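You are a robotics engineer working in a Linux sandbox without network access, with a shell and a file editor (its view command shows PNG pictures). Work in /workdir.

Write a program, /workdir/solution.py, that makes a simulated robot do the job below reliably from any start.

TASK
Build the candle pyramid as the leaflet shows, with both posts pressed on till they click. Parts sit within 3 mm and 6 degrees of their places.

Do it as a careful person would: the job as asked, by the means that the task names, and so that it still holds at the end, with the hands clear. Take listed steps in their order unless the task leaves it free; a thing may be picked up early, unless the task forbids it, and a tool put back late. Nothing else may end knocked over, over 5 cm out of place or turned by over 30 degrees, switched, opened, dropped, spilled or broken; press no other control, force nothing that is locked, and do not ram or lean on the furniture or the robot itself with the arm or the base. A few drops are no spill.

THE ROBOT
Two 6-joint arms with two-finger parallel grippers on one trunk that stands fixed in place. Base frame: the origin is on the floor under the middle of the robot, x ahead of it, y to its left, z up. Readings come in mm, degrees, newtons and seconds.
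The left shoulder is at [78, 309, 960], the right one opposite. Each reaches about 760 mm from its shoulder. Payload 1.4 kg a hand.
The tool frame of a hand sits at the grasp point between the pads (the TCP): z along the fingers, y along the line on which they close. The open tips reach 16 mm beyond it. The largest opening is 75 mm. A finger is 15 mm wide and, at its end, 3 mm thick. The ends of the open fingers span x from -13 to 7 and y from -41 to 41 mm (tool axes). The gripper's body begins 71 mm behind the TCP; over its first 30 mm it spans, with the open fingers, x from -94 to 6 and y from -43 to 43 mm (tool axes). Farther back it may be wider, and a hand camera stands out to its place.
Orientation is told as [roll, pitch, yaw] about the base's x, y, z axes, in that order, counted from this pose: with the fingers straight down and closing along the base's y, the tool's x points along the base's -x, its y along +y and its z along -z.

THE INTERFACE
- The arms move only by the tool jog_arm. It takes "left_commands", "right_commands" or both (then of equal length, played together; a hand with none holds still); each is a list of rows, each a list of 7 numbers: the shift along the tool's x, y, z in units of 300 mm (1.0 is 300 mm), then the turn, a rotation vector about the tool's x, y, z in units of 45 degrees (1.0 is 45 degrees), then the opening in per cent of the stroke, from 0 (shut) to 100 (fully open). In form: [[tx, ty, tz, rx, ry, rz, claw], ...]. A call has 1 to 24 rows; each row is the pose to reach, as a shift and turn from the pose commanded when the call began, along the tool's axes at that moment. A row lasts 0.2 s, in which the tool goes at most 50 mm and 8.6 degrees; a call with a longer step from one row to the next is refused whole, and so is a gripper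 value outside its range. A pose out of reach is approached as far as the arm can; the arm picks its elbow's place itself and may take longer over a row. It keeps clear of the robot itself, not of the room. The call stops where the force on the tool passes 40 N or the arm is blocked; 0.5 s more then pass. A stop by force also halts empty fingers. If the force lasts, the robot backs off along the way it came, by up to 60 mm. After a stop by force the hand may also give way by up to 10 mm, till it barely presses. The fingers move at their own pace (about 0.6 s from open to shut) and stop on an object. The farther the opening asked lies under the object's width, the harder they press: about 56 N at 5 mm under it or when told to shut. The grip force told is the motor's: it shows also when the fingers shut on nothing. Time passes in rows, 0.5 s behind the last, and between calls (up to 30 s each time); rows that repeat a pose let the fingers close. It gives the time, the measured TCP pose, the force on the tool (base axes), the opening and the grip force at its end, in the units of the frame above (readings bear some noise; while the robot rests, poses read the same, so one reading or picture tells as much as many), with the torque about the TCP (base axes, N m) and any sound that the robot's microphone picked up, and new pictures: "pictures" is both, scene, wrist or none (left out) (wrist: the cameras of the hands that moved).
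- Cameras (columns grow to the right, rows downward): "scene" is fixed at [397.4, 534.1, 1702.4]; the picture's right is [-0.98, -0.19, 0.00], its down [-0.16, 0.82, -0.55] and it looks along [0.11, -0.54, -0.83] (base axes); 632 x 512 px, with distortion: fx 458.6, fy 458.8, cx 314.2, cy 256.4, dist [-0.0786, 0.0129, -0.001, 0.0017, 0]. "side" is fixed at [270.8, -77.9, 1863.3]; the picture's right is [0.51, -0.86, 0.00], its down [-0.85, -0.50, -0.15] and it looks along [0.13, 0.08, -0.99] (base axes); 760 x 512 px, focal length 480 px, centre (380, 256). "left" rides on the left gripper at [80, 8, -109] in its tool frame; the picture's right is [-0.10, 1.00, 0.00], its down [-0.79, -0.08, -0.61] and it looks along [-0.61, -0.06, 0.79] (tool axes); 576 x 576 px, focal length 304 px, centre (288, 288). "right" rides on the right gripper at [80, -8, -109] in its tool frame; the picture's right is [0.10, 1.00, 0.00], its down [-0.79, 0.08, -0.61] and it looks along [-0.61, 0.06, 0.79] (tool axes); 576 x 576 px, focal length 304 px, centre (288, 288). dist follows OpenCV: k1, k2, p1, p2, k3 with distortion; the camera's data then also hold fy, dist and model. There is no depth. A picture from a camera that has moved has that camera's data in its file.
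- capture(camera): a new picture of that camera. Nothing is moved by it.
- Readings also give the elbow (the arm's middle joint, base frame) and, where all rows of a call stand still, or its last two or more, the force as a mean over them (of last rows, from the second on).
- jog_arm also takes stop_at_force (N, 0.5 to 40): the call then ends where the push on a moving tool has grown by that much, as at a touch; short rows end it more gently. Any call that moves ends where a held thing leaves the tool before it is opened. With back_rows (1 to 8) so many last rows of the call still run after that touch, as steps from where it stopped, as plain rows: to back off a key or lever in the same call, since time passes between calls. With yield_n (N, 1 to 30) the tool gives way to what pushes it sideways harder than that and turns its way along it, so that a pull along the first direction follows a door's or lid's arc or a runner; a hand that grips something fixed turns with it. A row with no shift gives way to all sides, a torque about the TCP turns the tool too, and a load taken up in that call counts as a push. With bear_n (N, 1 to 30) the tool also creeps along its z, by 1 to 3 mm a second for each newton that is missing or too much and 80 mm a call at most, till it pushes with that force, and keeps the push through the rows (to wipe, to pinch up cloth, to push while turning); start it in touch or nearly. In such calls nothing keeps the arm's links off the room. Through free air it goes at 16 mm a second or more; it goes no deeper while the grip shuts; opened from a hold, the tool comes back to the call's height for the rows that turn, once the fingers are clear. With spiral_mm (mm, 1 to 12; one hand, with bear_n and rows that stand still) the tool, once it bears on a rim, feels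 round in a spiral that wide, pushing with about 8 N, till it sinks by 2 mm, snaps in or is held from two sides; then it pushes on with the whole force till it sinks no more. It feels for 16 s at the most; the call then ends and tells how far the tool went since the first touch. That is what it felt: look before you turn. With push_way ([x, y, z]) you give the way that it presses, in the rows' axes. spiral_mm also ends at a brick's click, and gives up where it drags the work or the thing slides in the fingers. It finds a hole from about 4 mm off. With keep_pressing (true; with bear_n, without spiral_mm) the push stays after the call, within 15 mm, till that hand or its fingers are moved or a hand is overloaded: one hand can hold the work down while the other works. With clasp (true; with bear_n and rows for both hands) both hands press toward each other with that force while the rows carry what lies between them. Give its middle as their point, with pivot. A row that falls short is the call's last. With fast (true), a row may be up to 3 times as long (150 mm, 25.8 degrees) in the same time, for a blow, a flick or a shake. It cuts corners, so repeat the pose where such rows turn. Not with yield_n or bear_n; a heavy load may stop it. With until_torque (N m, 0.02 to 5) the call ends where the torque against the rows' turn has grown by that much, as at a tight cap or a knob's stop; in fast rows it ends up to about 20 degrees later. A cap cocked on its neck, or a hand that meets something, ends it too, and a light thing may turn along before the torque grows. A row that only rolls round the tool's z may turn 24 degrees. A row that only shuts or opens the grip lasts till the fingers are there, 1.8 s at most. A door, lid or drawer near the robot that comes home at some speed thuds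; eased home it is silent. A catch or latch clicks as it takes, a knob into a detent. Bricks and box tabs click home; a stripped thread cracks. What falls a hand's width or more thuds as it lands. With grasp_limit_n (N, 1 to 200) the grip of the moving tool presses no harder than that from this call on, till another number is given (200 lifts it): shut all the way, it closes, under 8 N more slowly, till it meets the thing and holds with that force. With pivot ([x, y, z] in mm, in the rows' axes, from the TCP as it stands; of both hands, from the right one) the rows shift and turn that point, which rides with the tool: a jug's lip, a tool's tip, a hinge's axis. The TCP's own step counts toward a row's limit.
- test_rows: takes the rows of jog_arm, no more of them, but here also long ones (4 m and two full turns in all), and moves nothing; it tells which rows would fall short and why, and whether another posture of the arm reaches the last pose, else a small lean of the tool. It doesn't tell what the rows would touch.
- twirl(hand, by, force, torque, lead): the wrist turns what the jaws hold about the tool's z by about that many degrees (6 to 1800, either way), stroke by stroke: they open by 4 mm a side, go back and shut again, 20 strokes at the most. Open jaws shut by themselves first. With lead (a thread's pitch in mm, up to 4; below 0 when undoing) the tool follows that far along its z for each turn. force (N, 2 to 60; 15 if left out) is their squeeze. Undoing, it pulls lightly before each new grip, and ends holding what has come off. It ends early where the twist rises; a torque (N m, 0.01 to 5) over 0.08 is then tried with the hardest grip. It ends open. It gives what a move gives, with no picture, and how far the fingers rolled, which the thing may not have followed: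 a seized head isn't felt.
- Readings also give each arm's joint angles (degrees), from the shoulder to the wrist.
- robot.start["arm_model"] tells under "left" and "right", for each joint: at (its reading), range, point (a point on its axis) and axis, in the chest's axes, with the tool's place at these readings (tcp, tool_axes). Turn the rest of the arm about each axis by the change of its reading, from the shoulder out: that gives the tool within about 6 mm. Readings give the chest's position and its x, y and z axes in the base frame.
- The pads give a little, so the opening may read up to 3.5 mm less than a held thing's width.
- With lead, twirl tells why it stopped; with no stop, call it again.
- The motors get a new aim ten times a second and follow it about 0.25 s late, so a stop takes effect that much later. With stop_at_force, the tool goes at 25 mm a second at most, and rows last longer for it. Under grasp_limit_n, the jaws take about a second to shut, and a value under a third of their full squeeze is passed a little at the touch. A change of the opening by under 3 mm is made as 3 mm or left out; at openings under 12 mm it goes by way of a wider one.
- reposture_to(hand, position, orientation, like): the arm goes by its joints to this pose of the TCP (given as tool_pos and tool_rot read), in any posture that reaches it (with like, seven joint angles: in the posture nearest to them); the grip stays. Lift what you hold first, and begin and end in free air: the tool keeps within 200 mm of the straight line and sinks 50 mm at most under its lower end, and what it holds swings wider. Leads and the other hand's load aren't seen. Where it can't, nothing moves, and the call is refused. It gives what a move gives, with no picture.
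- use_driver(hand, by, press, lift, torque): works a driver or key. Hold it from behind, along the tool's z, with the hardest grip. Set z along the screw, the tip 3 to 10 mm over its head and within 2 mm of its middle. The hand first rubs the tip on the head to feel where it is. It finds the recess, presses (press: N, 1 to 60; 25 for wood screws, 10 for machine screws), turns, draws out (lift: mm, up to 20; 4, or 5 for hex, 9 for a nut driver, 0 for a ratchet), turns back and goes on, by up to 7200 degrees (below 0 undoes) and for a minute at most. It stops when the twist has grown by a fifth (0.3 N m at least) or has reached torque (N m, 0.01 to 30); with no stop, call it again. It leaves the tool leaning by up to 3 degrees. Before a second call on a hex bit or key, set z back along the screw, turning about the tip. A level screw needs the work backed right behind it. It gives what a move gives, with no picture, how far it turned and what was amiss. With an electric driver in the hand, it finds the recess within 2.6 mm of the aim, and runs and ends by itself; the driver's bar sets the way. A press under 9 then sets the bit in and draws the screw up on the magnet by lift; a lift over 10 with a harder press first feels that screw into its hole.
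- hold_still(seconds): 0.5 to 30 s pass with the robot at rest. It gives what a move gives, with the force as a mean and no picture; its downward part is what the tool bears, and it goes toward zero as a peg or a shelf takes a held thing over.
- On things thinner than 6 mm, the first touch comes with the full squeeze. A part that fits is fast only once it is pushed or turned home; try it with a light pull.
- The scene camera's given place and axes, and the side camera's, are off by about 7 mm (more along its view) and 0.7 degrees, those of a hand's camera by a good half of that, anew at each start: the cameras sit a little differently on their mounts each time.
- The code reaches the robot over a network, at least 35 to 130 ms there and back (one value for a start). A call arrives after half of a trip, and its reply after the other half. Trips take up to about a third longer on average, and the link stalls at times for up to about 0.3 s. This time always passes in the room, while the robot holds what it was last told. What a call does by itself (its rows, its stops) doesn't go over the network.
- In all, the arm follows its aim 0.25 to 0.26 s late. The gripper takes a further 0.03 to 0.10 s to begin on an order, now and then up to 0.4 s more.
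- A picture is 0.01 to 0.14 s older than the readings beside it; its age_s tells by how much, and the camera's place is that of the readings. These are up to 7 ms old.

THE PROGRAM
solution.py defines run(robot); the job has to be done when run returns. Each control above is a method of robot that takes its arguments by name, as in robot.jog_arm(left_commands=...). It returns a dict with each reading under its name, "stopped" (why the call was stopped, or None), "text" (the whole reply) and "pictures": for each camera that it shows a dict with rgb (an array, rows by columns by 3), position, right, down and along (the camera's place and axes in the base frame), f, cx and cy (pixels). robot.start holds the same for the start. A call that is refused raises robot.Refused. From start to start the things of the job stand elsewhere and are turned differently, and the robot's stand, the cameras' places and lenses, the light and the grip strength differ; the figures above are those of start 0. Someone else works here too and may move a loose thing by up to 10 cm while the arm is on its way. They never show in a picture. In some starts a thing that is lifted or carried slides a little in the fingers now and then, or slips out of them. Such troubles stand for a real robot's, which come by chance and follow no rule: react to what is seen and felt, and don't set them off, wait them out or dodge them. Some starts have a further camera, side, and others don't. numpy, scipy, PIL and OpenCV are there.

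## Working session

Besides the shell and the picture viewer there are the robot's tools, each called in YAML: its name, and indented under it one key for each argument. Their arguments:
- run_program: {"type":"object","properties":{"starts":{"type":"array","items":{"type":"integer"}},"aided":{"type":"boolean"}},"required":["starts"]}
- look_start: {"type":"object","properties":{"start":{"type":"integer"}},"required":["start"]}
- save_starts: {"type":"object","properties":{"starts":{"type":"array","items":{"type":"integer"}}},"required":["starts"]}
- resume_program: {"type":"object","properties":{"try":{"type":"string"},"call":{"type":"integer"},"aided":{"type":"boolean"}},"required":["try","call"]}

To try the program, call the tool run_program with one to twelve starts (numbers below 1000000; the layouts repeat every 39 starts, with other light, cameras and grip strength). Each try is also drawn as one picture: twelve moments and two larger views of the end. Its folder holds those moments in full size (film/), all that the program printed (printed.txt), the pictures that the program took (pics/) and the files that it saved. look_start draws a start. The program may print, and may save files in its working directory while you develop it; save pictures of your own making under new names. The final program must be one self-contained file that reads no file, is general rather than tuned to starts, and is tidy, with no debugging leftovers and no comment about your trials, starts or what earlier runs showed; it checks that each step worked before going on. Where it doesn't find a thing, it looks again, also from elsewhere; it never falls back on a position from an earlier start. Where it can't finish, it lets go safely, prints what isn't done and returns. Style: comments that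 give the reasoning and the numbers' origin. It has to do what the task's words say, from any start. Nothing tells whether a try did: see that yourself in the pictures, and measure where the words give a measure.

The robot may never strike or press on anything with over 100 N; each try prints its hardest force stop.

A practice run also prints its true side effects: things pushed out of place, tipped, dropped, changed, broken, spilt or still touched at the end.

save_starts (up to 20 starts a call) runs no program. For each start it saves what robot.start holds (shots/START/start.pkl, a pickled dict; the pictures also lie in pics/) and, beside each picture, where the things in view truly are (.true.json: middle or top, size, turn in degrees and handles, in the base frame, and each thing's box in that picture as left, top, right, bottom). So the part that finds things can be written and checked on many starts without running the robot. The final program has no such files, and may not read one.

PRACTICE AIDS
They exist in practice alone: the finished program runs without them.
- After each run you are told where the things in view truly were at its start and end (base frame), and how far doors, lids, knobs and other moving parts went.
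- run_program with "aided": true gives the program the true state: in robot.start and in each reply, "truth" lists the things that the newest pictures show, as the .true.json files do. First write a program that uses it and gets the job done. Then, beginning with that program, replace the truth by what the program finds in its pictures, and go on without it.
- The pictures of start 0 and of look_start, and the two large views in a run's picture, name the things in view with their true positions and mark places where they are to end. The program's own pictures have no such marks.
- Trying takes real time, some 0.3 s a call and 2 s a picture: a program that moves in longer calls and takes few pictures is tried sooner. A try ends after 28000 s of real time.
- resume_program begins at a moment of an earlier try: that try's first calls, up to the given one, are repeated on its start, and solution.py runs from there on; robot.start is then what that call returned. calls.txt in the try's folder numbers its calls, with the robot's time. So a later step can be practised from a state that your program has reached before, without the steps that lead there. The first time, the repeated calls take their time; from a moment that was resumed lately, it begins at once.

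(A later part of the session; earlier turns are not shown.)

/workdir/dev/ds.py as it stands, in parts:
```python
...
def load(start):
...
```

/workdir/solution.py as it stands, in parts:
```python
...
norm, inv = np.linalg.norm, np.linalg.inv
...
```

run_program:
  starts: [601,605,609,613,617,621,625,629,633,637]
  aided: false

```text
start 601: the program ran to its end; ended at 1795 s after 987 calls; force stops 0; side effects: none; picture: runs/048_start601/film.png
truly, at the start (base frame, mm): pyramid base middle [343.0, -25.0, 761.0], turned 179.0 degrees; brass candle cup middle [180.0, 356.0, 753.0], turned 129.0 degrees; pyramid candle middle [295.0, 315.0, 786.0], turned -90.0 degrees; brass candle cup middle [225.0, 255.0, 762.0], turned -90.0 degrees; pyramid candle middle [295.0, 255.0, 786.0], turned -90.0 degrees; brass candle cup middle [195.0, 136.0, 762.0], turned 61.0 degrees; pyramid candle middle [295.0, 195.0, 786.0], turned -90.0 degrees; brass candle cup middle [194.0, 65.0, 753.0], turned -66.0 degrees; pyramid candle middle [295.0, 135.0, 786.0], turned -90.0 degrees; turntable middle [223.0, -246.0, 769.0], turned -43.0 degrees; carol singer middle [331.0, -184.0, 775.0], turned -11.0 degrees; carol singer middle [282.0, -371.0, 775.0], turned 106.0 degrees; carol singer middle [400.0, -385.0, 775.0], turned -24.0 degrees; cross bar middle [386.0, -270.0, 758.0], turned -101.0 degrees; spindle middle [435.0, -384.0, 839.0], turned -94.0 degrees; fan wheel middle [420.0, 225.0, 768.0], turned -90.0 degrees
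truly, at the end (base frame, mm): pyramid base middle [343.0, -25.0, 761.0], turned 179.0 degrees; brass candle cup middle [287.0, -93.0, 775.0], turned 140.0 degrees; pyramid candle middle [399.0, 44.0, 811.0], turned -129.0 degrees; brass candle cup middle [399.0, 44.0, 775.0], turned -146.0 degrees; pyramid candle middle [287.0, -94.0, 811.0], turned -146.0 degrees; brass candle cup middle [289.0, 47.0, 775.0], turned -132.0 degrees; pyramid candle middle [289.0, 47.0, 811.0], turned -117.0 degrees; brass candle cup middle [397.0, -96.0, 775.0], turned 150.0 degrees; pyramid candle middle [397.0, -96.0, 811.0], turned -128.0 degrees; turntable middle [343.0, -25.0, 788.0], turned -24.0 degrees; carol singer middle [376.0, -21.0, 801.0], turned -1.0 degrees; carol singer middle [330.0, -55.0, 801.0], turned -133.0 degrees; carol singer middle [324.0, 2.0, 801.0], turned -59.0 degrees; cross bar middle [343.0, -25.0, 921.0], turned 179.0 degrees; spindle middle [343.0, -25.0, 878.0], turned -34.0 degrees; fan wheel middle [342.0, -26.0, 972.0], turned -123.0 degrees
Looking again, as the cup is not where it was.
The fan's hub stands 0.7 mm off the pyramid's axis.
The candle pyramid is built.

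start 605: the program ran to its end; ended at 1693 s after 863 calls; force stops 0; side effects: none; picture: runs/048_start605/film.png
truly, at the start (base frame, mm): pyramid base middle [476.0, -69.0, 761.0], turned -90.0 degrees; brass candle cup middle [279.0, 262.0, 753.0], turned -75.0 degrees; pyramid candle middle [395.0, 265.0, 786.0], turned -90.0 degrees; brass candle cup middle [417.0, 335.0, 753.0], turned 30.0 degrees; pyramid candle middle [395.0, 205.0, 786.0], turned -90.0 degrees; brass candle cup middle [293.0, 154.0, 762.0], turned 171.0 degrees; pyramid candle middle [395.0, 145.0, 786.0], turned -90.0 degrees; brass candle cup middle [304.0, 78.0, 762.0], turned 25.0 degrees; pyramid candle middle [395.0, 85.0, 786.0], turned -90.0 degrees; turntable middle [374.0, -302.0, 769.0], turned 92.0 degrees; carol singer middle [292.0, -463.0, 775.0], turned 60.0 degrees; carol singer middle [507.0, -267.0, 775.0], turned 57.0 degrees; carol singer middle [481.0, -509.0, 750.0], turned 3.0 degrees; cross bar middle [455.0, -355.0, 758.0], turned -90.0 degrees; spindle middle [550.0, -436.0, 839.0], turned -90.0 degrees; fan wheel middle [520.0, 175.0, 768.0], turned -90.0 degrees
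truly, at the end (base frame, mm): pyramid base middle [477.0, -69.0, 761.0], turned -90.0 degrees; brass candle cup middle [406.0, -123.0, 775.0], turned -39.0 degrees; pyramid candle middle [406.0, -124.0, 811.0], turned -137.0 degrees; brass candle cup middle [407.0, -13.0, 775.0], turned -24.0 degrees; pyramid candle middle [406.0, -13.0, 811.0], turned -109.0 degrees; brass candle cup middle [546.0, -124.0, 775.0], turned 125.0 degrees; pyramid candle middle [547.0, -15.0, 811.0], turned -90.0 degrees; brass candle cup middle [547.0, -14.0, 775.0], turned -6.0 degrees; pyramid candle middle [546.0, -124.0, 811.0], turned -121.0 degrees; turntable middle [477.0, -69.0, 788.0], turned 119.0 degrees; carol singer middle [477.0, -102.0, 801.0], turned -164.0 degrees; carol singer middle [449.0, -52.0, 801.0], turned 68.0 degrees; carol singer middle [506.0, -53.0, 801.0], turned -33.0 degrees; cross bar middle [476.0, -69.0, 921.0], turned 90.0 degrees; spindle middle [476.0, -69.0, 878.0], turned -37.0 degrees; fan wheel middle [475.0, -70.0, 972.0], turned -118.0 degrees
Looking again, as the cup is not where it was.
The fan's hub stands 1.8 mm off the pyramid's axis.
The candle pyramid is built.

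start 609: the program ran to its end; ended at 1577 s after 874 calls; force stops 0; side effects: none; picture: runs/048_start609/film.png
truly, at the start (base frame, mm): pyramid base middle [560.0, 5.0, 761.0], turned 173.0 degrees; brass candle cup middle [400.0, 428.0, 755.0], turned 146.0 degrees; pyramid candle middle [445.0, 365.0, 786.0], turned -90.0 degrees; brass candle cup middle [375.0, 305.0, 762.0], turned -90.0 degrees; pyramid candle middle [445.0, 305.0, 786.0], turned -90.0 degrees; brass candle cup middle [375.0, 245.0, 762.0], turned -90.0 degrees; pyramid candle middle [445.0, 245.0, 786.0], turned -90.0 degrees; brass candle cup middle [358.0, 95.0, 753.0], turned -163.0 degrees; pyramid candle middle [445.0, 185.0, 786.0], turned -90.0 degrees; turntable middle [392.0, -198.0, 769.0], turned 163.0 degrees; carol singer middle [357.0, -366.0, 775.0], turned 64.0 degrees; carol singer middle [573.0, -415.0, 749.0], turned -1.0 degrees; carol singer middle [462.0, -408.0, 749.0], turned 179.0 degrees; cross bar middle [505.0, -255.0, 758.0], turned -90.0 degrees; spindle middle [600.0, -336.0, 839.0], turned -90.0 degrees; fan wheel middle [578.0, 328.0, 768.0], turned 104.0 degrees
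truly, at the end (base frame, mm): pyramid base middle [560.0, 5.0, 761.0], turned 173.0 degrees; brass candle cup middle [623.0, 68.0, 775.0], turned -134.0 degrees; pyramid candle middle [514.0, 81.0, 811.0], turned -130.0 degrees; brass candle cup middle [498.0, -58.0, 775.0], turned -120.0 degrees; pyramid candle middle [498.0, -58.0, 811.0], turned -126.0 degrees; brass candle cup middle [514.0, 81.0, 775.0], turned -99.0 degrees; pyramid candle middle [606.0, -71.0, 811.0], turned -128.0 degrees; brass candle cup middle [607.0, -71.0, 775.0], turned 162.0 degrees; pyramid candle middle [623.0, 68.0, 811.0], turned -100.0 degrees; turntable middle [560.0, 5.0, 788.0], turned -171.0 degrees; carol singer middle [535.0, -15.0, 801.0], turned 100.0 degrees; carol singer middle [555.0, 38.0, 801.0], turned 88.0 degrees; carol singer middle [591.0, -6.0, 801.0], turned -61.0 degrees; cross bar middle [561.0, 5.0, 921.0], turned 173.0 degrees; spindle middle [561.0, 5.0, 878.0], turned -53.0 degrees; fan wheel middle [562.0, 5.0, 972.0], turned 67.0 degrees
Looking again, as the left arm stopped: stopped in row 2 (left hand): the held thing left the tool; the commanded pose is now the measured one.
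The fan's hub stands 2.0 mm off the pyramid's axis.
The candle pyramid is built.

start 613: the program ran to its end; ended at 1743 s after 946 calls; force stops 0; side effects: none; picture: runs/048_start613/film.png
truly, at the start (base frame, mm): pyramid base middle [547.0, 59.0, 761.0], turned -96.0 degrees; brass candle cup middle [330.0, 459.0, 753.0], turned 117.0 degrees; pyramid candle middle [445.0, 415.0, 786.0], turned -90.0 degrees; brass candle cup middle [397.0, 377.0, 762.0], turned -51.0 degrees; pyramid candle middle [445.0, 355.0, 786.0], turned -90.0 degrees; brass candle cup middle [365.0, 185.0, 753.0], turned -17.0 degrees; pyramid candle middle [445.0, 295.0, 786.0], turned -90.0 degrees; brass candle cup middle [372.0, 85.0, 753.0], turned 57.0 degrees; pyramid candle middle [445.0, 235.0, 786.0], turned -90.0 degrees; turntable middle [402.0, -147.0, 769.0], turned -90.0 degrees; carol singer middle [453.0, -249.0, 775.0], turned 137.0 degrees; carol singer middle [400.0, -320.0, 775.0], turned -59.0 degrees; carol singer middle [327.0, -317.0, 766.0], turned 62.0 degrees; cross bar middle [505.0, -205.0, 758.0], turned -90.0 degrees; spindle middle [600.0, -286.0, 839.0], turned -90.0 degrees; fan wheel middle [570.0, 325.0, 768.0], turned -90.0 degrees
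truly, at the end (base frame, mm): pyramid base middle [547.0, 59.0, 761.0], turned -96.0 degrees; brass candle cup middle [483.0, 121.0, 775.0], turned 59.0 degrees; pyramid candle middle [611.0, -4.0, 811.0], turned -134.0 degrees; brass candle cup middle [472.0, 11.0, 775.0], turned -64.0 degrees; pyramid candle middle [472.0, 11.0, 811.0], turned -137.0 degrees; brass candle cup middle [611.0, -4.0, 775.0], turned -51.0 degrees; brass candle cup middle [623.0, 106.0, 775.0], turned 70.0 degrees; pyramid candle middle [623.0, 106.0, 811.0], turned -103.0 degrees; turntable middle [548.0, 59.0, 788.0], turned -69.0 degrees; carol singer middle [573.0, 38.0, 801.0], turned -180.0 degrees; carol singer middle [553.0, 91.0, 801.0], turned -16.0 degrees; carol singer middle [517.0, 47.0, 801.0], turned 44.0 degrees; cross bar middle [547.0, 59.0, 921.0], turned -96.0 degrees; spindle middle [547.0, 60.0, 878.0], turned -50.0 degrees; fan wheel middle [546.0, 60.0, 972.0], turned -113.0 degrees; turned post middle [554.0, 128.0, 847.0], turned -64.0 degrees
Looking again, as the right arm stopped: the bar has slipped out.
Looking again, as the fan is not where it was.
The fan's hub stands 1.9 mm off the pyramid's axis.
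The candle pyramid is built.

start 617: the program ran to its end; ended at 1443 s after 820 calls; force stops 0; side effects: none; picture: runs/048_start617/film.png
truly, at the start (base frame, mm): pyramid base middle [500.0, -36.0, 761.0], turned 175.0 degrees; brass candle cup middle [423.0, 367.0, 756.0], turned 103.0 degrees; pyramid candle middle [395.0, 315.0, 786.0], turned -90.0 degrees; brass candle cup middle [486.0, 341.0, 762.0], turned 95.0 degrees; pyramid candle middle [395.0, 255.0, 786.0], turned -90.0 degrees; brass candle cup middle [321.0, 4.0, 753.0], turned -110.0 degrees; pyramid candle middle [395.0, 195.0, 786.0], turned -90.0 degrees; brass candle cup middle [317.0, 222.0, 762.0], turned -21.0 degrees; pyramid candle middle [395.0, 135.0, 786.0], turned -90.0 degrees; turntable middle [352.0, -247.0, 769.0], turned -90.0 degrees; carol singer middle [278.0, -393.0, 766.0], turned 161.0 degrees; carol singer middle [353.0, -392.0, 775.0], turned -63.0 degrees; carol singer middle [422.0, -147.0, 749.0], turned -151.0 degrees; cross bar middle [467.0, -315.0, 758.0], turned -104.0 degrees; spindle middle [550.0, -386.0, 839.0], turned -90.0 degrees; fan wheel middle [523.0, 207.0, 769.0], turned 84.0 degrees
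truly, at the end (base frame, mm): pyramid base middle [500.0, -36.0, 761.0], turned 175.0 degrees; brass candle cup middle [561.0, 29.0, 775.0], turned -1.0 degrees; pyramid candle middle [451.0, 38.0, 811.0], turned -120.0 degrees; brass candle cup middle [440.0, -101.0, 775.0], turned 39.0 degrees; pyramid candle middle [440.0, -101.0, 811.0], turned -121.0 degrees; brass candle cup middle [550.0, -111.0, 775.0], turned -131.0 degrees; pyramid candle middle [561.0, 30.0, 811.0], turned -102.0 degrees; brass candle cup middle [451.0, 38.0, 775.0], turned -42.0 degrees; pyramid candle middle [550.0, -111.0, 811.0], turned -124.0 degrees; turntable middle [500.0, -36.0, 788.0], turned -73.0 degrees; carol singer middle [469.0, -45.0, 801.0], turned -128.0 degrees; carol singer middle [524.0, -58.0, 801.0], turned -76.0 degrees; carol singer middle [508.0, -4.0, 801.0], turned -162.0 degrees; cross bar middle [500.0, -36.0, 921.0], turned 175.0 degrees; spindle middle [501.0, -36.0, 878.0], turned -44.0 degrees; fan wheel middle [502.0, -37.0, 972.0], turned 66.0 degrees
The fan's hub stands 1.6 mm off the pyramid's axis.
The candle pyramid is built.

start 621: the program ran to its end; ended at 1607 s after 902 calls; force stops 0; side effects: none; picture: runs/048_start621/film.png
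truly, at the start (base frame, mm): pyramid base middle [441.0, 110.0, 761.0], turned -11.0 degrees; brass candle cup middle [268.0, 489.0, 762.0], turned 52.0 degrees; pyramid candle middle [345.0, 465.0, 786.0], turned -90.0 degrees; brass candle cup middle [300.0, 396.0, 762.0], turned -170.0 degrees; pyramid candle middle [345.0, 405.0, 786.0], turned -90.0 degrees; brass candle cup middle [247.0, 174.0, 753.0], turned 169.0 degrees; pyramid candle middle [345.0, 345.0, 786.0], turned -90.0 degrees; brass candle cup middle [249.0, 242.0, 757.0], turned -168.0 degrees; pyramid candle middle [345.0, 285.0, 786.0], turned -90.0 degrees; turntable middle [256.0, -103.0, 769.0], turned -178.0 degrees; carol singer middle [227.0, -245.0, 766.0], turned -171.0 degrees; carol singer middle [274.0, -212.0, 775.0], turned -77.0 degrees; carol singer middle [341.0, -323.0, 749.0], turned -178.0 degrees; cross bar middle [433.0, -174.0, 758.0], turned 122.0 degrees; spindle middle [512.0, -237.0, 839.0], turned -90.0 degrees; fan wheel middle [469.0, 396.0, 768.0], turned -104.0 degrees
truly, at the end (base frame, mm): pyramid base middle [441.0, 110.0, 761.0], turned -11.0 degrees; brass candle cup middle [483.0, 32.0, 775.0], turned -35.0 degrees; pyramid candle middle [509.0, 169.0, 811.0], turned -141.0 degrees; brass candle cup middle [375.0, 51.0, 775.0], turned 135.0 degrees; pyramid candle middle [483.0, 32.0, 811.0], turned -144.0 degrees; brass candle cup middle [400.0, 190.0, 775.0], turned -176.0 degrees; pyramid candle middle [375.0, 52.0, 811.0], turned -129.0 degrees; brass candle cup middle [509.0, 169.0, 775.0], turned -99.0 degrees; pyramid candle middle [400.0, 190.0, 811.0], turned -111.0 degrees; turntable middle [441.0, 110.0, 788.0], turned -140.0 degrees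; carol singer middle [421.0, 135.0, 801.0], turned -114.0 degrees; carol singer middle [430.0, 79.0, 801.0], turned -84.0 degrees; carol singer middle [474.0, 116.0, 801.0], turned 55.0 degrees; cross bar middle [442.0, 111.0, 921.0], turned 169.0 degrees; spindle middle [442.0, 111.0, 878.0], turned -55.0 degrees; fan wheel middle [443.0, 110.0, 972.0], turned -142.0 degrees
The fan's hub stands 1.9 mm off the pyramid's axis.
The candle pyramid is built.

start 625: the program ran to its end; ended at 1593 s after 839 calls; force stops 0; side effects: none; picture: runs/048_start625/film.png
truly, at the start (base frame, mm): pyramid base middle [341.0, 52.0, 761.0], turned 179.0 degrees; brass candle cup middle [297.0, 437.0, 762.0], turned 73.0 degrees; pyramid candle middle [345.0, 415.0, 786.0], turned -90.0 degrees; brass candle cup middle [227.0, 427.0, 756.0], turned 161.0 degrees; pyramid candle middle [345.0, 355.0, 786.0], turned -90.0 degrees; brass candle cup middle [257.0, 301.0, 762.0], turned -144.0 degrees; pyramid candle middle [345.0, 295.0, 786.0], turned -90.0 degrees; brass candle cup middle [275.0, 235.0, 762.0], turned -90.0 degrees; pyramid candle middle [345.0, 235.0, 786.0], turned -90.0 degrees; turntable middle [248.0, -215.0, 769.0], turned -6.0 degrees; carol singer middle [462.0, -321.0, 775.0], turned 121.0 degrees; carol singer middle [409.0, -357.0, 749.0], turned -1.0 degrees; carol singer middle [416.0, -272.0, 775.0], turned 116.0 degrees; cross bar middle [544.0, -162.0, 758.0], turned 91.0 degrees; spindle middle [500.0, -286.0, 839.0], turned -90.0 degrees; fan wheel middle [470.0, 325.0, 768.0], turned -90.0 degrees
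truly, at the end (base frame, mm): pyramid base middle [341.0, 52.0, 761.0], turned 179.0 degrees; brass candle cup middle [285.0, -17.0, 775.0], turned -61.0 degrees; pyramid candle middle [395.0, -19.0, 811.0], turned -150.0 degrees; brass candle cup middle [397.0, 121.0, 775.0], turned -148.0 degrees; pyramid candle middle [397.0, 121.0, 811.0], turned -124.0 degrees; brass candle cup middle [287.0, 123.0, 775.0], turned 178.0 degrees; pyramid candle middle [288.0, 123.0, 811.0], turned -130.0 degrees; brass candle cup middle [395.0, -19.0, 775.0], turned -85.0 degrees; pyramid candle middle [285.0, -17.0, 811.0], turned -136.0 degrees; turntable middle [341.0, 52.0, 788.0], turned 0.0 degrees; carol singer middle [313.0, 69.0, 801.0], turned -48.0 degrees; carol singer middle [370.0, 68.0, 801.0], turned -119.0 degrees; carol singer middle [341.0, 19.0, 801.0], turned -154.0 degrees; cross bar middle [341.0, 53.0, 921.0], turned -1.0 degrees; spindle middle [341.0, 53.0, 878.0], turned -36.0 degrees; fan wheel middle [340.0, 53.0, 972.0], turned -139.0 degrees
The fan's hub stands 2.0 mm off the pyramid's axis.
The candle pyramid is built.

start 629: the program ran to its end; ended at 1678 s after 860 calls; force stops 0; side effects: none; picture: runs/048_start629/film.png
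truly, at the start (base frame, mm): pyramid base middle [490.0, 61.0, 761.0], turned 89.0 degrees; brass candle cup middle [391.0, 395.0, 762.0], turned 155.0 degrees; pyramid candle middle [445.0, 415.0, 786.0], turned -90.0 degrees; brass candle cup middle [329.0, 347.0, 753.0], turned -3.0 degrees; pyramid candle middle [445.0, 355.0, 786.0], turned -90.0 degrees; brass candle cup middle [375.0, 295.0, 762.0], turned -90.0 degrees; pyramid candle middle [445.0, 295.0, 786.0], turned -90.0 degrees; brass candle cup middle [324.0, 227.0, 756.0], turned -130.0 degrees; pyramid candle middle [445.0, 235.0, 786.0], turned -90.0 degrees; turntable middle [373.0, -163.0, 769.0], turned 167.0 degrees; carol singer middle [467.0, -287.0, 775.0], turned 178.0 degrees; carol singer middle [359.0, -250.0, 775.0], turned -150.0 degrees; carol singer middle [400.0, -307.0, 775.0], turned 79.0 degrees; cross bar middle [501.0, -198.0, 758.0], turned -90.0 degrees; spindle middle [596.0, -279.0, 839.0], turned -90.0 degrees; fan wheel middle [570.0, 325.0, 768.0], turned -90.0 degrees
truly, at the end (base frame, mm): pyramid base middle [489.0, 61.0, 761.0], turned 89.0 degrees; brass candle cup middle [558.0, 4.0, 775.0], turned 109.0 degrees; pyramid candle middle [558.0, 4.0, 811.0], turned -136.0 degrees; brass candle cup middle [420.0, 118.0, 775.0], turned -48.0 degrees; pyramid candle middle [417.0, 7.0, 811.0], turned -138.0 degrees; brass candle cup middle [418.0, 7.0, 775.0], turned -131.0 degrees; pyramid candle middle [420.0, 118.0, 811.0], turned -115.0 degrees; brass candle cup middle [561.0, 113.0, 775.0], turned 77.0 degrees; pyramid candle middle [561.0, 113.0, 811.0], turned -110.0 degrees; turntable middle [489.0, 61.0, 788.0], turned -164.0 degrees; carol singer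 middle [480.0, 93.0, 801.0], turned -94.0 degrees; carol singer middle [521.0, 53.0, 801.0], turned -102.0 degrees; carol singer middle [467.0, 37.0, 801.0], turned 117.0 degrees; cross bar middle [489.0, 60.0, 921.0], turned -91.0 degrees; spindle middle [489.0, 60.0, 878.0], turned -57.0 degrees; fan wheel middle [489.0, 59.0, 972.0], turned -135.0 degrees
The fan's hub stands 2.1 mm off the pyramid's axis.
Looking again, as the pyramid is not where it was.
The fan's hub stands 0.8 mm off the pyramid's axis.
The candle pyramid is built.

start 633: the program ran to its end; ended at 1536 s after 874 calls; force stops 0; side effects: none; picture: runs/048_start633/film.png
truly, at the start (base frame, mm): pyramid base middle [407.0, -8.0, 761.0], turned -89.0 degrees; brass candle cup middle [377.0, 408.0, 753.0], turned -117.0 degrees; pyramid candle middle [295.0, 365.0, 786.0], turned -90.0 degrees; brass candle cup middle [243.0, 368.0, 762.0], turned 51.0 degrees; pyramid candle middle [295.0, 305.0, 786.0], turned -90.0 degrees; brass candle cup middle [225.0, 245.0, 762.0], turned -90.0 degrees; pyramid candle middle [295.0, 245.0, 786.0], turned -90.0 degrees; brass candle cup middle [225.0, 185.0, 762.0], turned -90.0 degrees; pyramid candle middle [295.0, 185.0, 786.0], turned -90.0 degrees; turntable middle [252.0, -197.0, 769.0], turned -90.0 degrees; carol singer middle [331.0, -410.0, 750.0], turned -3.0 degrees; carol singer middle [405.0, -329.0, 775.0], turned -150.0 degrees; carol singer middle [268.0, -388.0, 766.0], turned 8.0 degrees; cross bar middle [355.0, -255.0, 758.0], turned -90.0 degrees; spindle middle [450.0, -336.0, 839.0], turned -90.0 degrees; fan wheel middle [426.0, 249.0, 769.0], turned -16.0 degrees
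truly, at the end (base frame, mm): pyramid base middle [407.0, -8.0, 761.0], turned -89.0 degrees; brass candle cup middle [476.0, 48.0, 775.0], turned -160.0 degrees; pyramid candle middle [336.0, 46.0, 811.0], turned -141.0 degrees; brass candle cup middle [336.0, 46.0, 775.0], turned -84.0 degrees; pyramid candle middle [339.0, -64.0, 811.0], turned -141.0 degrees; brass candle cup middle [339.0, -64.0, 775.0], turned -133.0 degrees; pyramid candle middle [476.0, 48.0, 811.0], turned -109.0 degrees; brass candle cup middle [479.0, -62.0, 775.0], turned -150.0 degrees; pyramid candle middle [479.0, -62.0, 811.0], turned -129.0 degrees; turntable middle [407.0, -8.0, 788.0], turned -115.0 degrees; carol singer middle [434.0, 11.0, 801.0], turned 144.0 degrees; carol singer middle [377.0, 6.0, 801.0], turned 84.0 degrees; carol singer middle [410.0, -41.0, 801.0], turned 21.0 degrees; cross bar middle [408.0, -8.0, 921.0], turned -89.0 degrees; spindle middle [408.0, -8.0, 878.0], turned -41.0 degrees; fan wheel middle [409.0, -8.0, 972.0], turned -47.0 degrees
The fan's hub stands 1.8 mm off the pyramid's axis.
The candle pyramid is built.

start 637: the program ran to its end; ended at 1859 s after 971 calls; force stops 0; side effects: none; picture: runs/048_start637/film.png
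truly, at the start (base frame, mm): pyramid base middle [374.0, -43.0, 761.0], turned -92.0 degrees; brass candle cup middle [233.0, 369.0, 755.0], turned -168.0 degrees; pyramid candle middle [297.0, 311.0, 786.0], turned -85.0 degrees; brass candle cup middle [251.0, 245.0, 762.0], turned -147.0 degrees; pyramid candle middle [301.0, 252.0, 786.0], turned -85.0 degrees; brass candle cup middle [388.0, 111.0, 762.0], turned 177.0 degrees; pyramid candle middle [306.0, 192.0, 786.0], turned -85.0 degrees; brass candle cup middle [213.0, 50.0, 753.0], turned -95.0 degrees; pyramid candle middle [311.0, 132.0, 786.0], turned -85.0 degrees; turntable middle [257.0, -251.0, 769.0], turned -86.0 degrees; carol singer middle [231.0, -346.0, 775.0], turned -86.0 degrees; carol singer middle [266.0, -400.0, 775.0], turned -25.0 degrees; carol singer middle [324.0, -398.0, 775.0], turned -140.0 degrees; cross bar middle [364.0, -303.0, 758.0], turned -86.0 degrees; spindle middle [464.0, -378.0, 839.0], turned -86.0 degrees; fan wheel middle [428.0, 232.0, 768.0], turned -85.0 degrees
truly, at the end (base frame, mm): pyramid base middle [374.0, -43.0, 761.0], turned -92.0 degrees; brass candle cup middle [302.0, -96.0, 775.0], turned -76.0 degrees; pyramid candle middle [306.0, 14.0, 811.0], turned -110.0 degrees; brass candle cup middle [306.0, 14.0, 775.0], turned -125.0 degrees; pyramid candle middle [446.0, 8.0, 811.0], turned -110.0 degrees; brass candle cup middle [446.0, 8.0, 775.0], turned 172.0 degrees; pyramid candle middle [302.0, -96.0, 811.0], turned -118.0 degrees; brass candle cup middle [442.0, -102.0, 775.0], turned -145.0 degrees; pyramid candle middle [442.0, -102.0, 811.0], turned -118.0 degrees; turntable middle [374.0, -43.0, 788.0], turned -69.0 degrees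; carol singer middle [344.0, -55.0, 801.0], turned 9.0 degrees; carol singer middle [380.0, -11.0, 801.0], turned 85.0 degrees; carol singer middle [400.0, -64.0, 801.0], turned -134.0 degrees; cross bar middle [375.0, -43.0, 921.0], turned 88.0 degrees; spindle middle [375.0, -43.0, 878.0], turned -29.0 degrees; fan wheel middle [375.0, -42.0, 972.0], turned -133.0 degrees
Looking again, as the cup is not where it was.
Looking again, as the left arm stopped: the cup has slipped out.
The fan's hub stands 1.9 mm off the pyramid's axis.
The candle pyramid is built.
```

```bash
cd /workdir; cmp solution.py dev/final_c.py && echo same; ls runs/048_start613 runs/048_start613/film; ls runs/048_start613/pics | grep png | tail -14 | tr '\n' ' '; for s in 601 605 609 613 617 621 625 629 633 637; do echo $s $(grep -ci "snap" runs/048_start$s/calls.txt); done; tail -3 runs/048_start613/calls.txt | cut -c1-300
```

```text
same
runs/048_start613:
calls.txt
film
film.png
pics
printed.txt
solution.py

runs/048_start613/film:
00_0s.png
01_40s.png
02_115s.png
03_194s.png
04_274s.png
05_428s.png
06_591s.png
07_897s.png
08_1053s.png
09_1236s.png
10_1524s.png
11_1743s.png
926_right.png 939_left.png 943_right.png 947_left.png 950_left.png 961_left.png 964_right.png 968_left.png 971_left.png 982_left.png 985_right.png 990_left.png 995_right.png 999_left.png 601 0
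605 0
609 0
613 0
617 0
621 0
625 0
629 0
633 0
637 0
944 1736.9 s jog_arm
945 1742.3 s jog_arm
946 1743.3 s jog_arm
```

View /workdir/runs/048_start613/film.png

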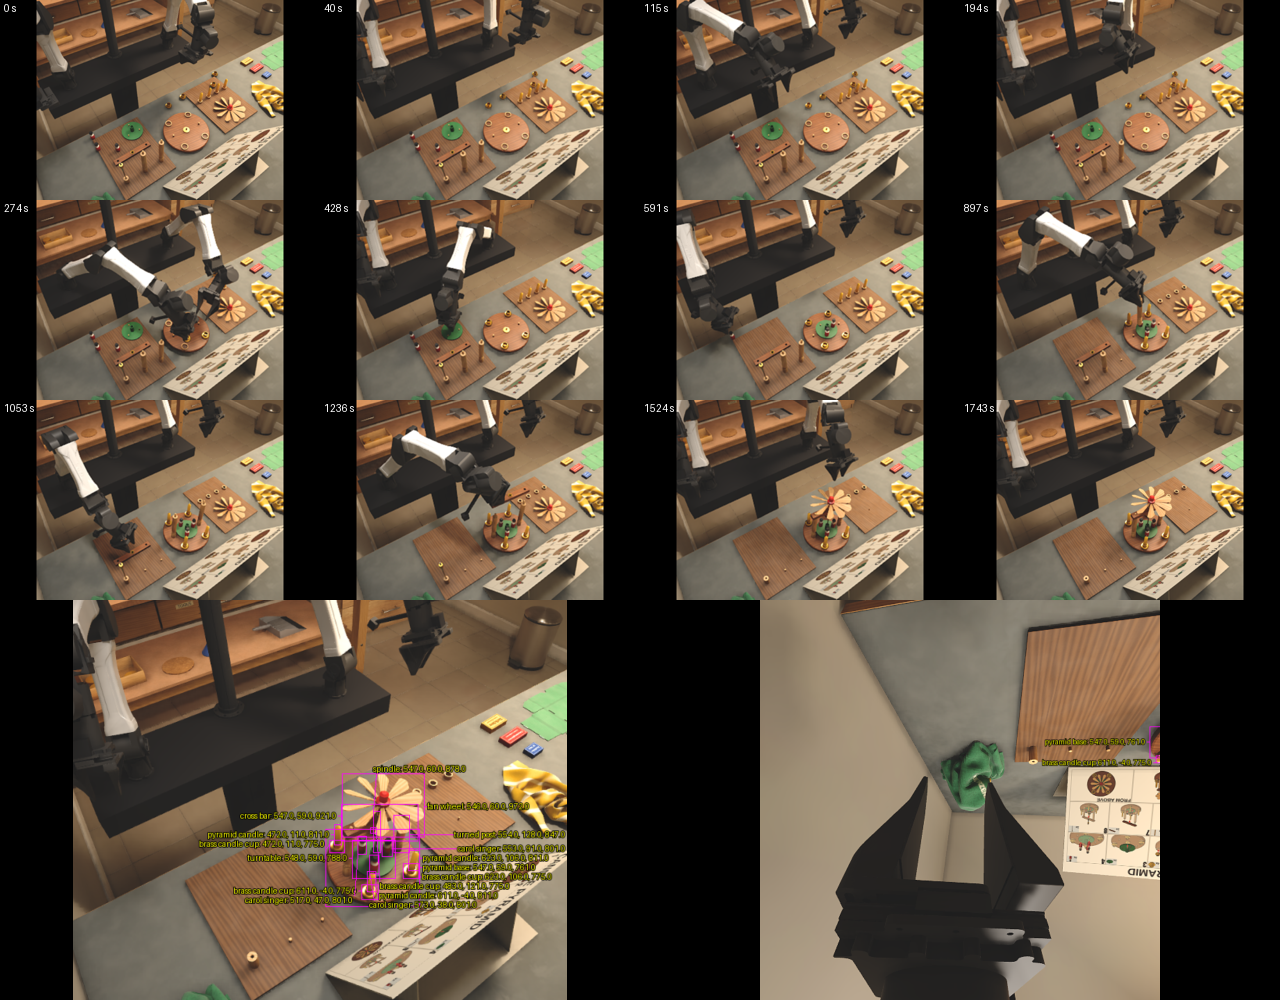

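```bash
cd /workdir; python - <<'E'
import glob,cv2,numpy as np,json
def last(s,n): return sorted(glob.glob(f'runs/048_start{s}/pics/*.png'),key=lambda f:int(f.split('/')[-1].split('_')[0]))[-n:]
def crop(f,c,half,size):
    J=json.load(open(f[:-3]+'json'));d=np.array(c)-J['position'];z=d@J['along'];u=J['f']*(d@J['right'])/z+J['cx'];v=J['f']*(d@J['down'])/z+J['cy'];h=J['f']*half/z
    im=cv2.warpAffine(cv2.imread(f),np.array([[size/2/h,0,-(u-h)*size/2/h],[0,size/2/h,-(v-h)*size/2/h]]),(size,size),flags=cv2.INTER_CUBIC)
    cv2.putText(im,f.split('/')[1][9:]+' '+f.split('/')[-1][:-4],(4,16),0,.5,(255,255,255),1,cv2.LINE_AA);return im
ims=[crop(f,(547,59,850),170,400) for f in last(613,6)]
cv2.imwrite('v/x.png',np.vstack([np.hstack(ims[:3]),np.hstack(ims[3:])]))
B={601:(343,-25),605:(477,-69),609:(560,5),613:(547,59),617:(500,-36),621:(441,110),625:(341,52),629:(489,61),633:(407,-8),637:(374,-43)}
out=[]
for s,b in B.items():
    best=None
    for f in last(s,10):
        J=json.load(open(f[:-3]+'json'));d=np.array([*b,820])-J['position'];n=np.linalg.norm(d)
        m=(d@J['along'])/n-abs(d[2])/n*0.5+n/1500
        if best is None or m>best[0]: best=m,f
    out.append(crop(best[1],(*b,850),165,300))
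cv2.imwrite('v/y.png',np.vstack([np.hstack(out[:5]),np.hstack(out[5:])]))
# distances from the truth lists of the reply
F={601:(342,-26),605:(475,-70),609:(562,5),613:(546,60),617:(502,-37),621:(443,110),625:(340,53),629:(489,59),633:(409,-8),637:(375,-42)}
print({s:round(float(np.hypot(*np.subtract(F[s],B[s]))),1) for s in B})
E
grep -n "start\|trial run\|run 0\|TODO\|print(" solution.py | grep -i "#\|print\|\"\"\"" | head -30
```

```text
{601: 1.4, 605: 2.2, 609: 2.0, 613: 1.4, 617: 2.2, 621: 2.0, 625: 1.4, 629: 2.0, 633: 2.0, 637: 1.4}
97:# Link lengths and joint ranges are those of robot.start["arm_model"]; the ranges are cut by the
213:        """Plays joint aims as rows, each counted from the aim at the start of its call."""
611:    """A hand camera's picture. Its pose starts as the arm's calibration has it. covers are further
1923:        print(f"The fan's hub stands {norm(offset):.1f} mm off the pyramid's axis.")
2016:                print(f"Surveying again, as {hitch}.")
2031:                print(f"Looking again, as {hitch}.")
2064:        print("The candle pyramid is built.")
2067:        print(f"Giving up, as {hitch}. Not built in:", ", ".join(
```

View /workdir/v/x.png

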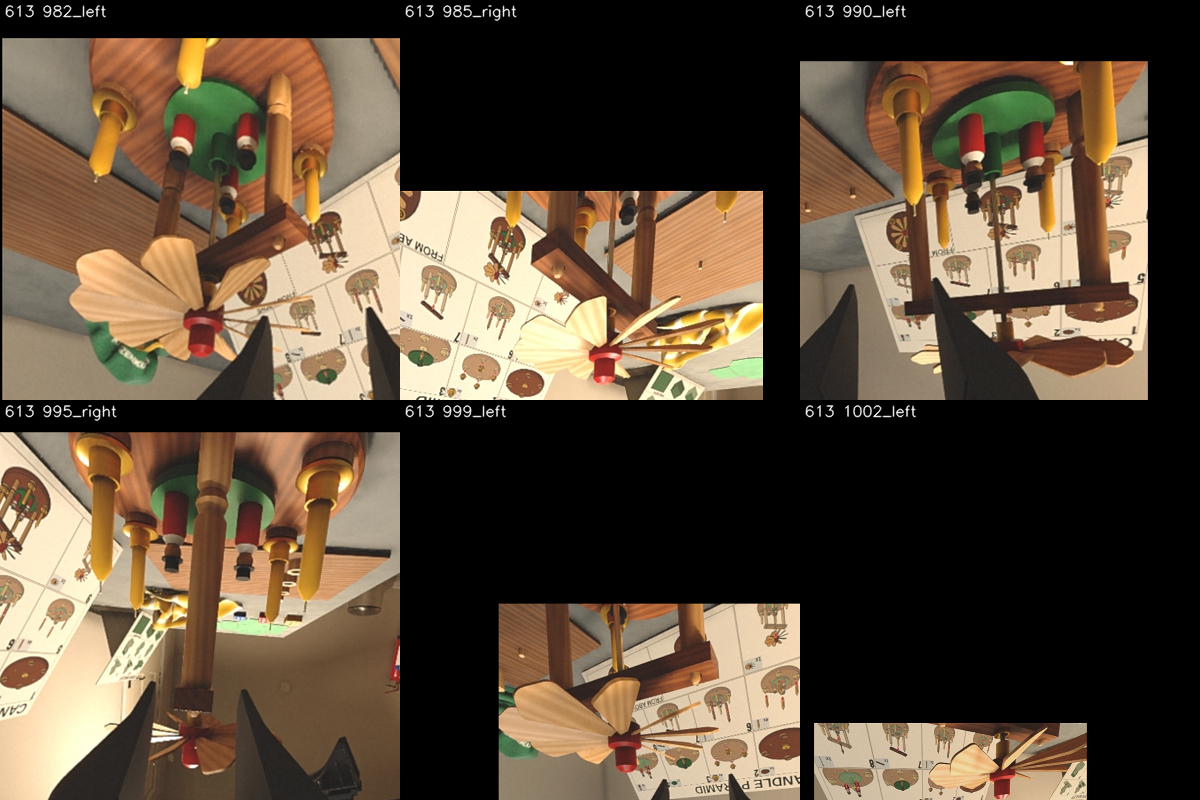

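View /workdir/v/y.png

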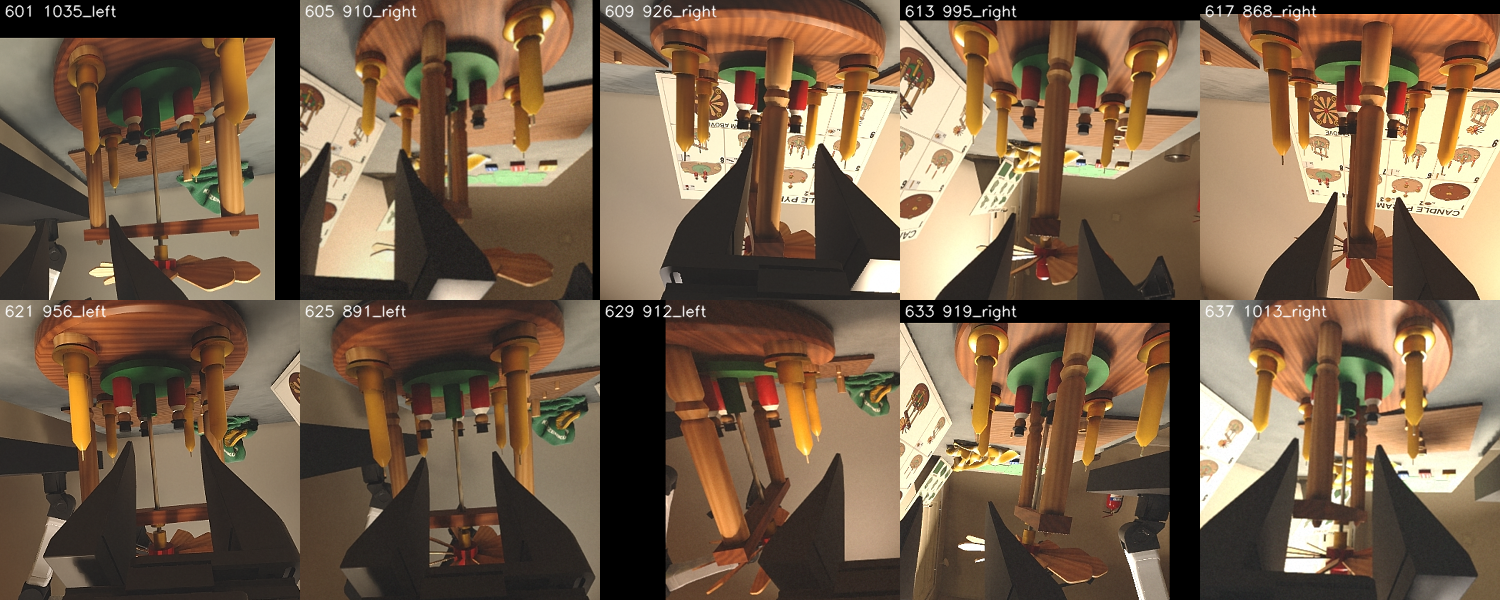

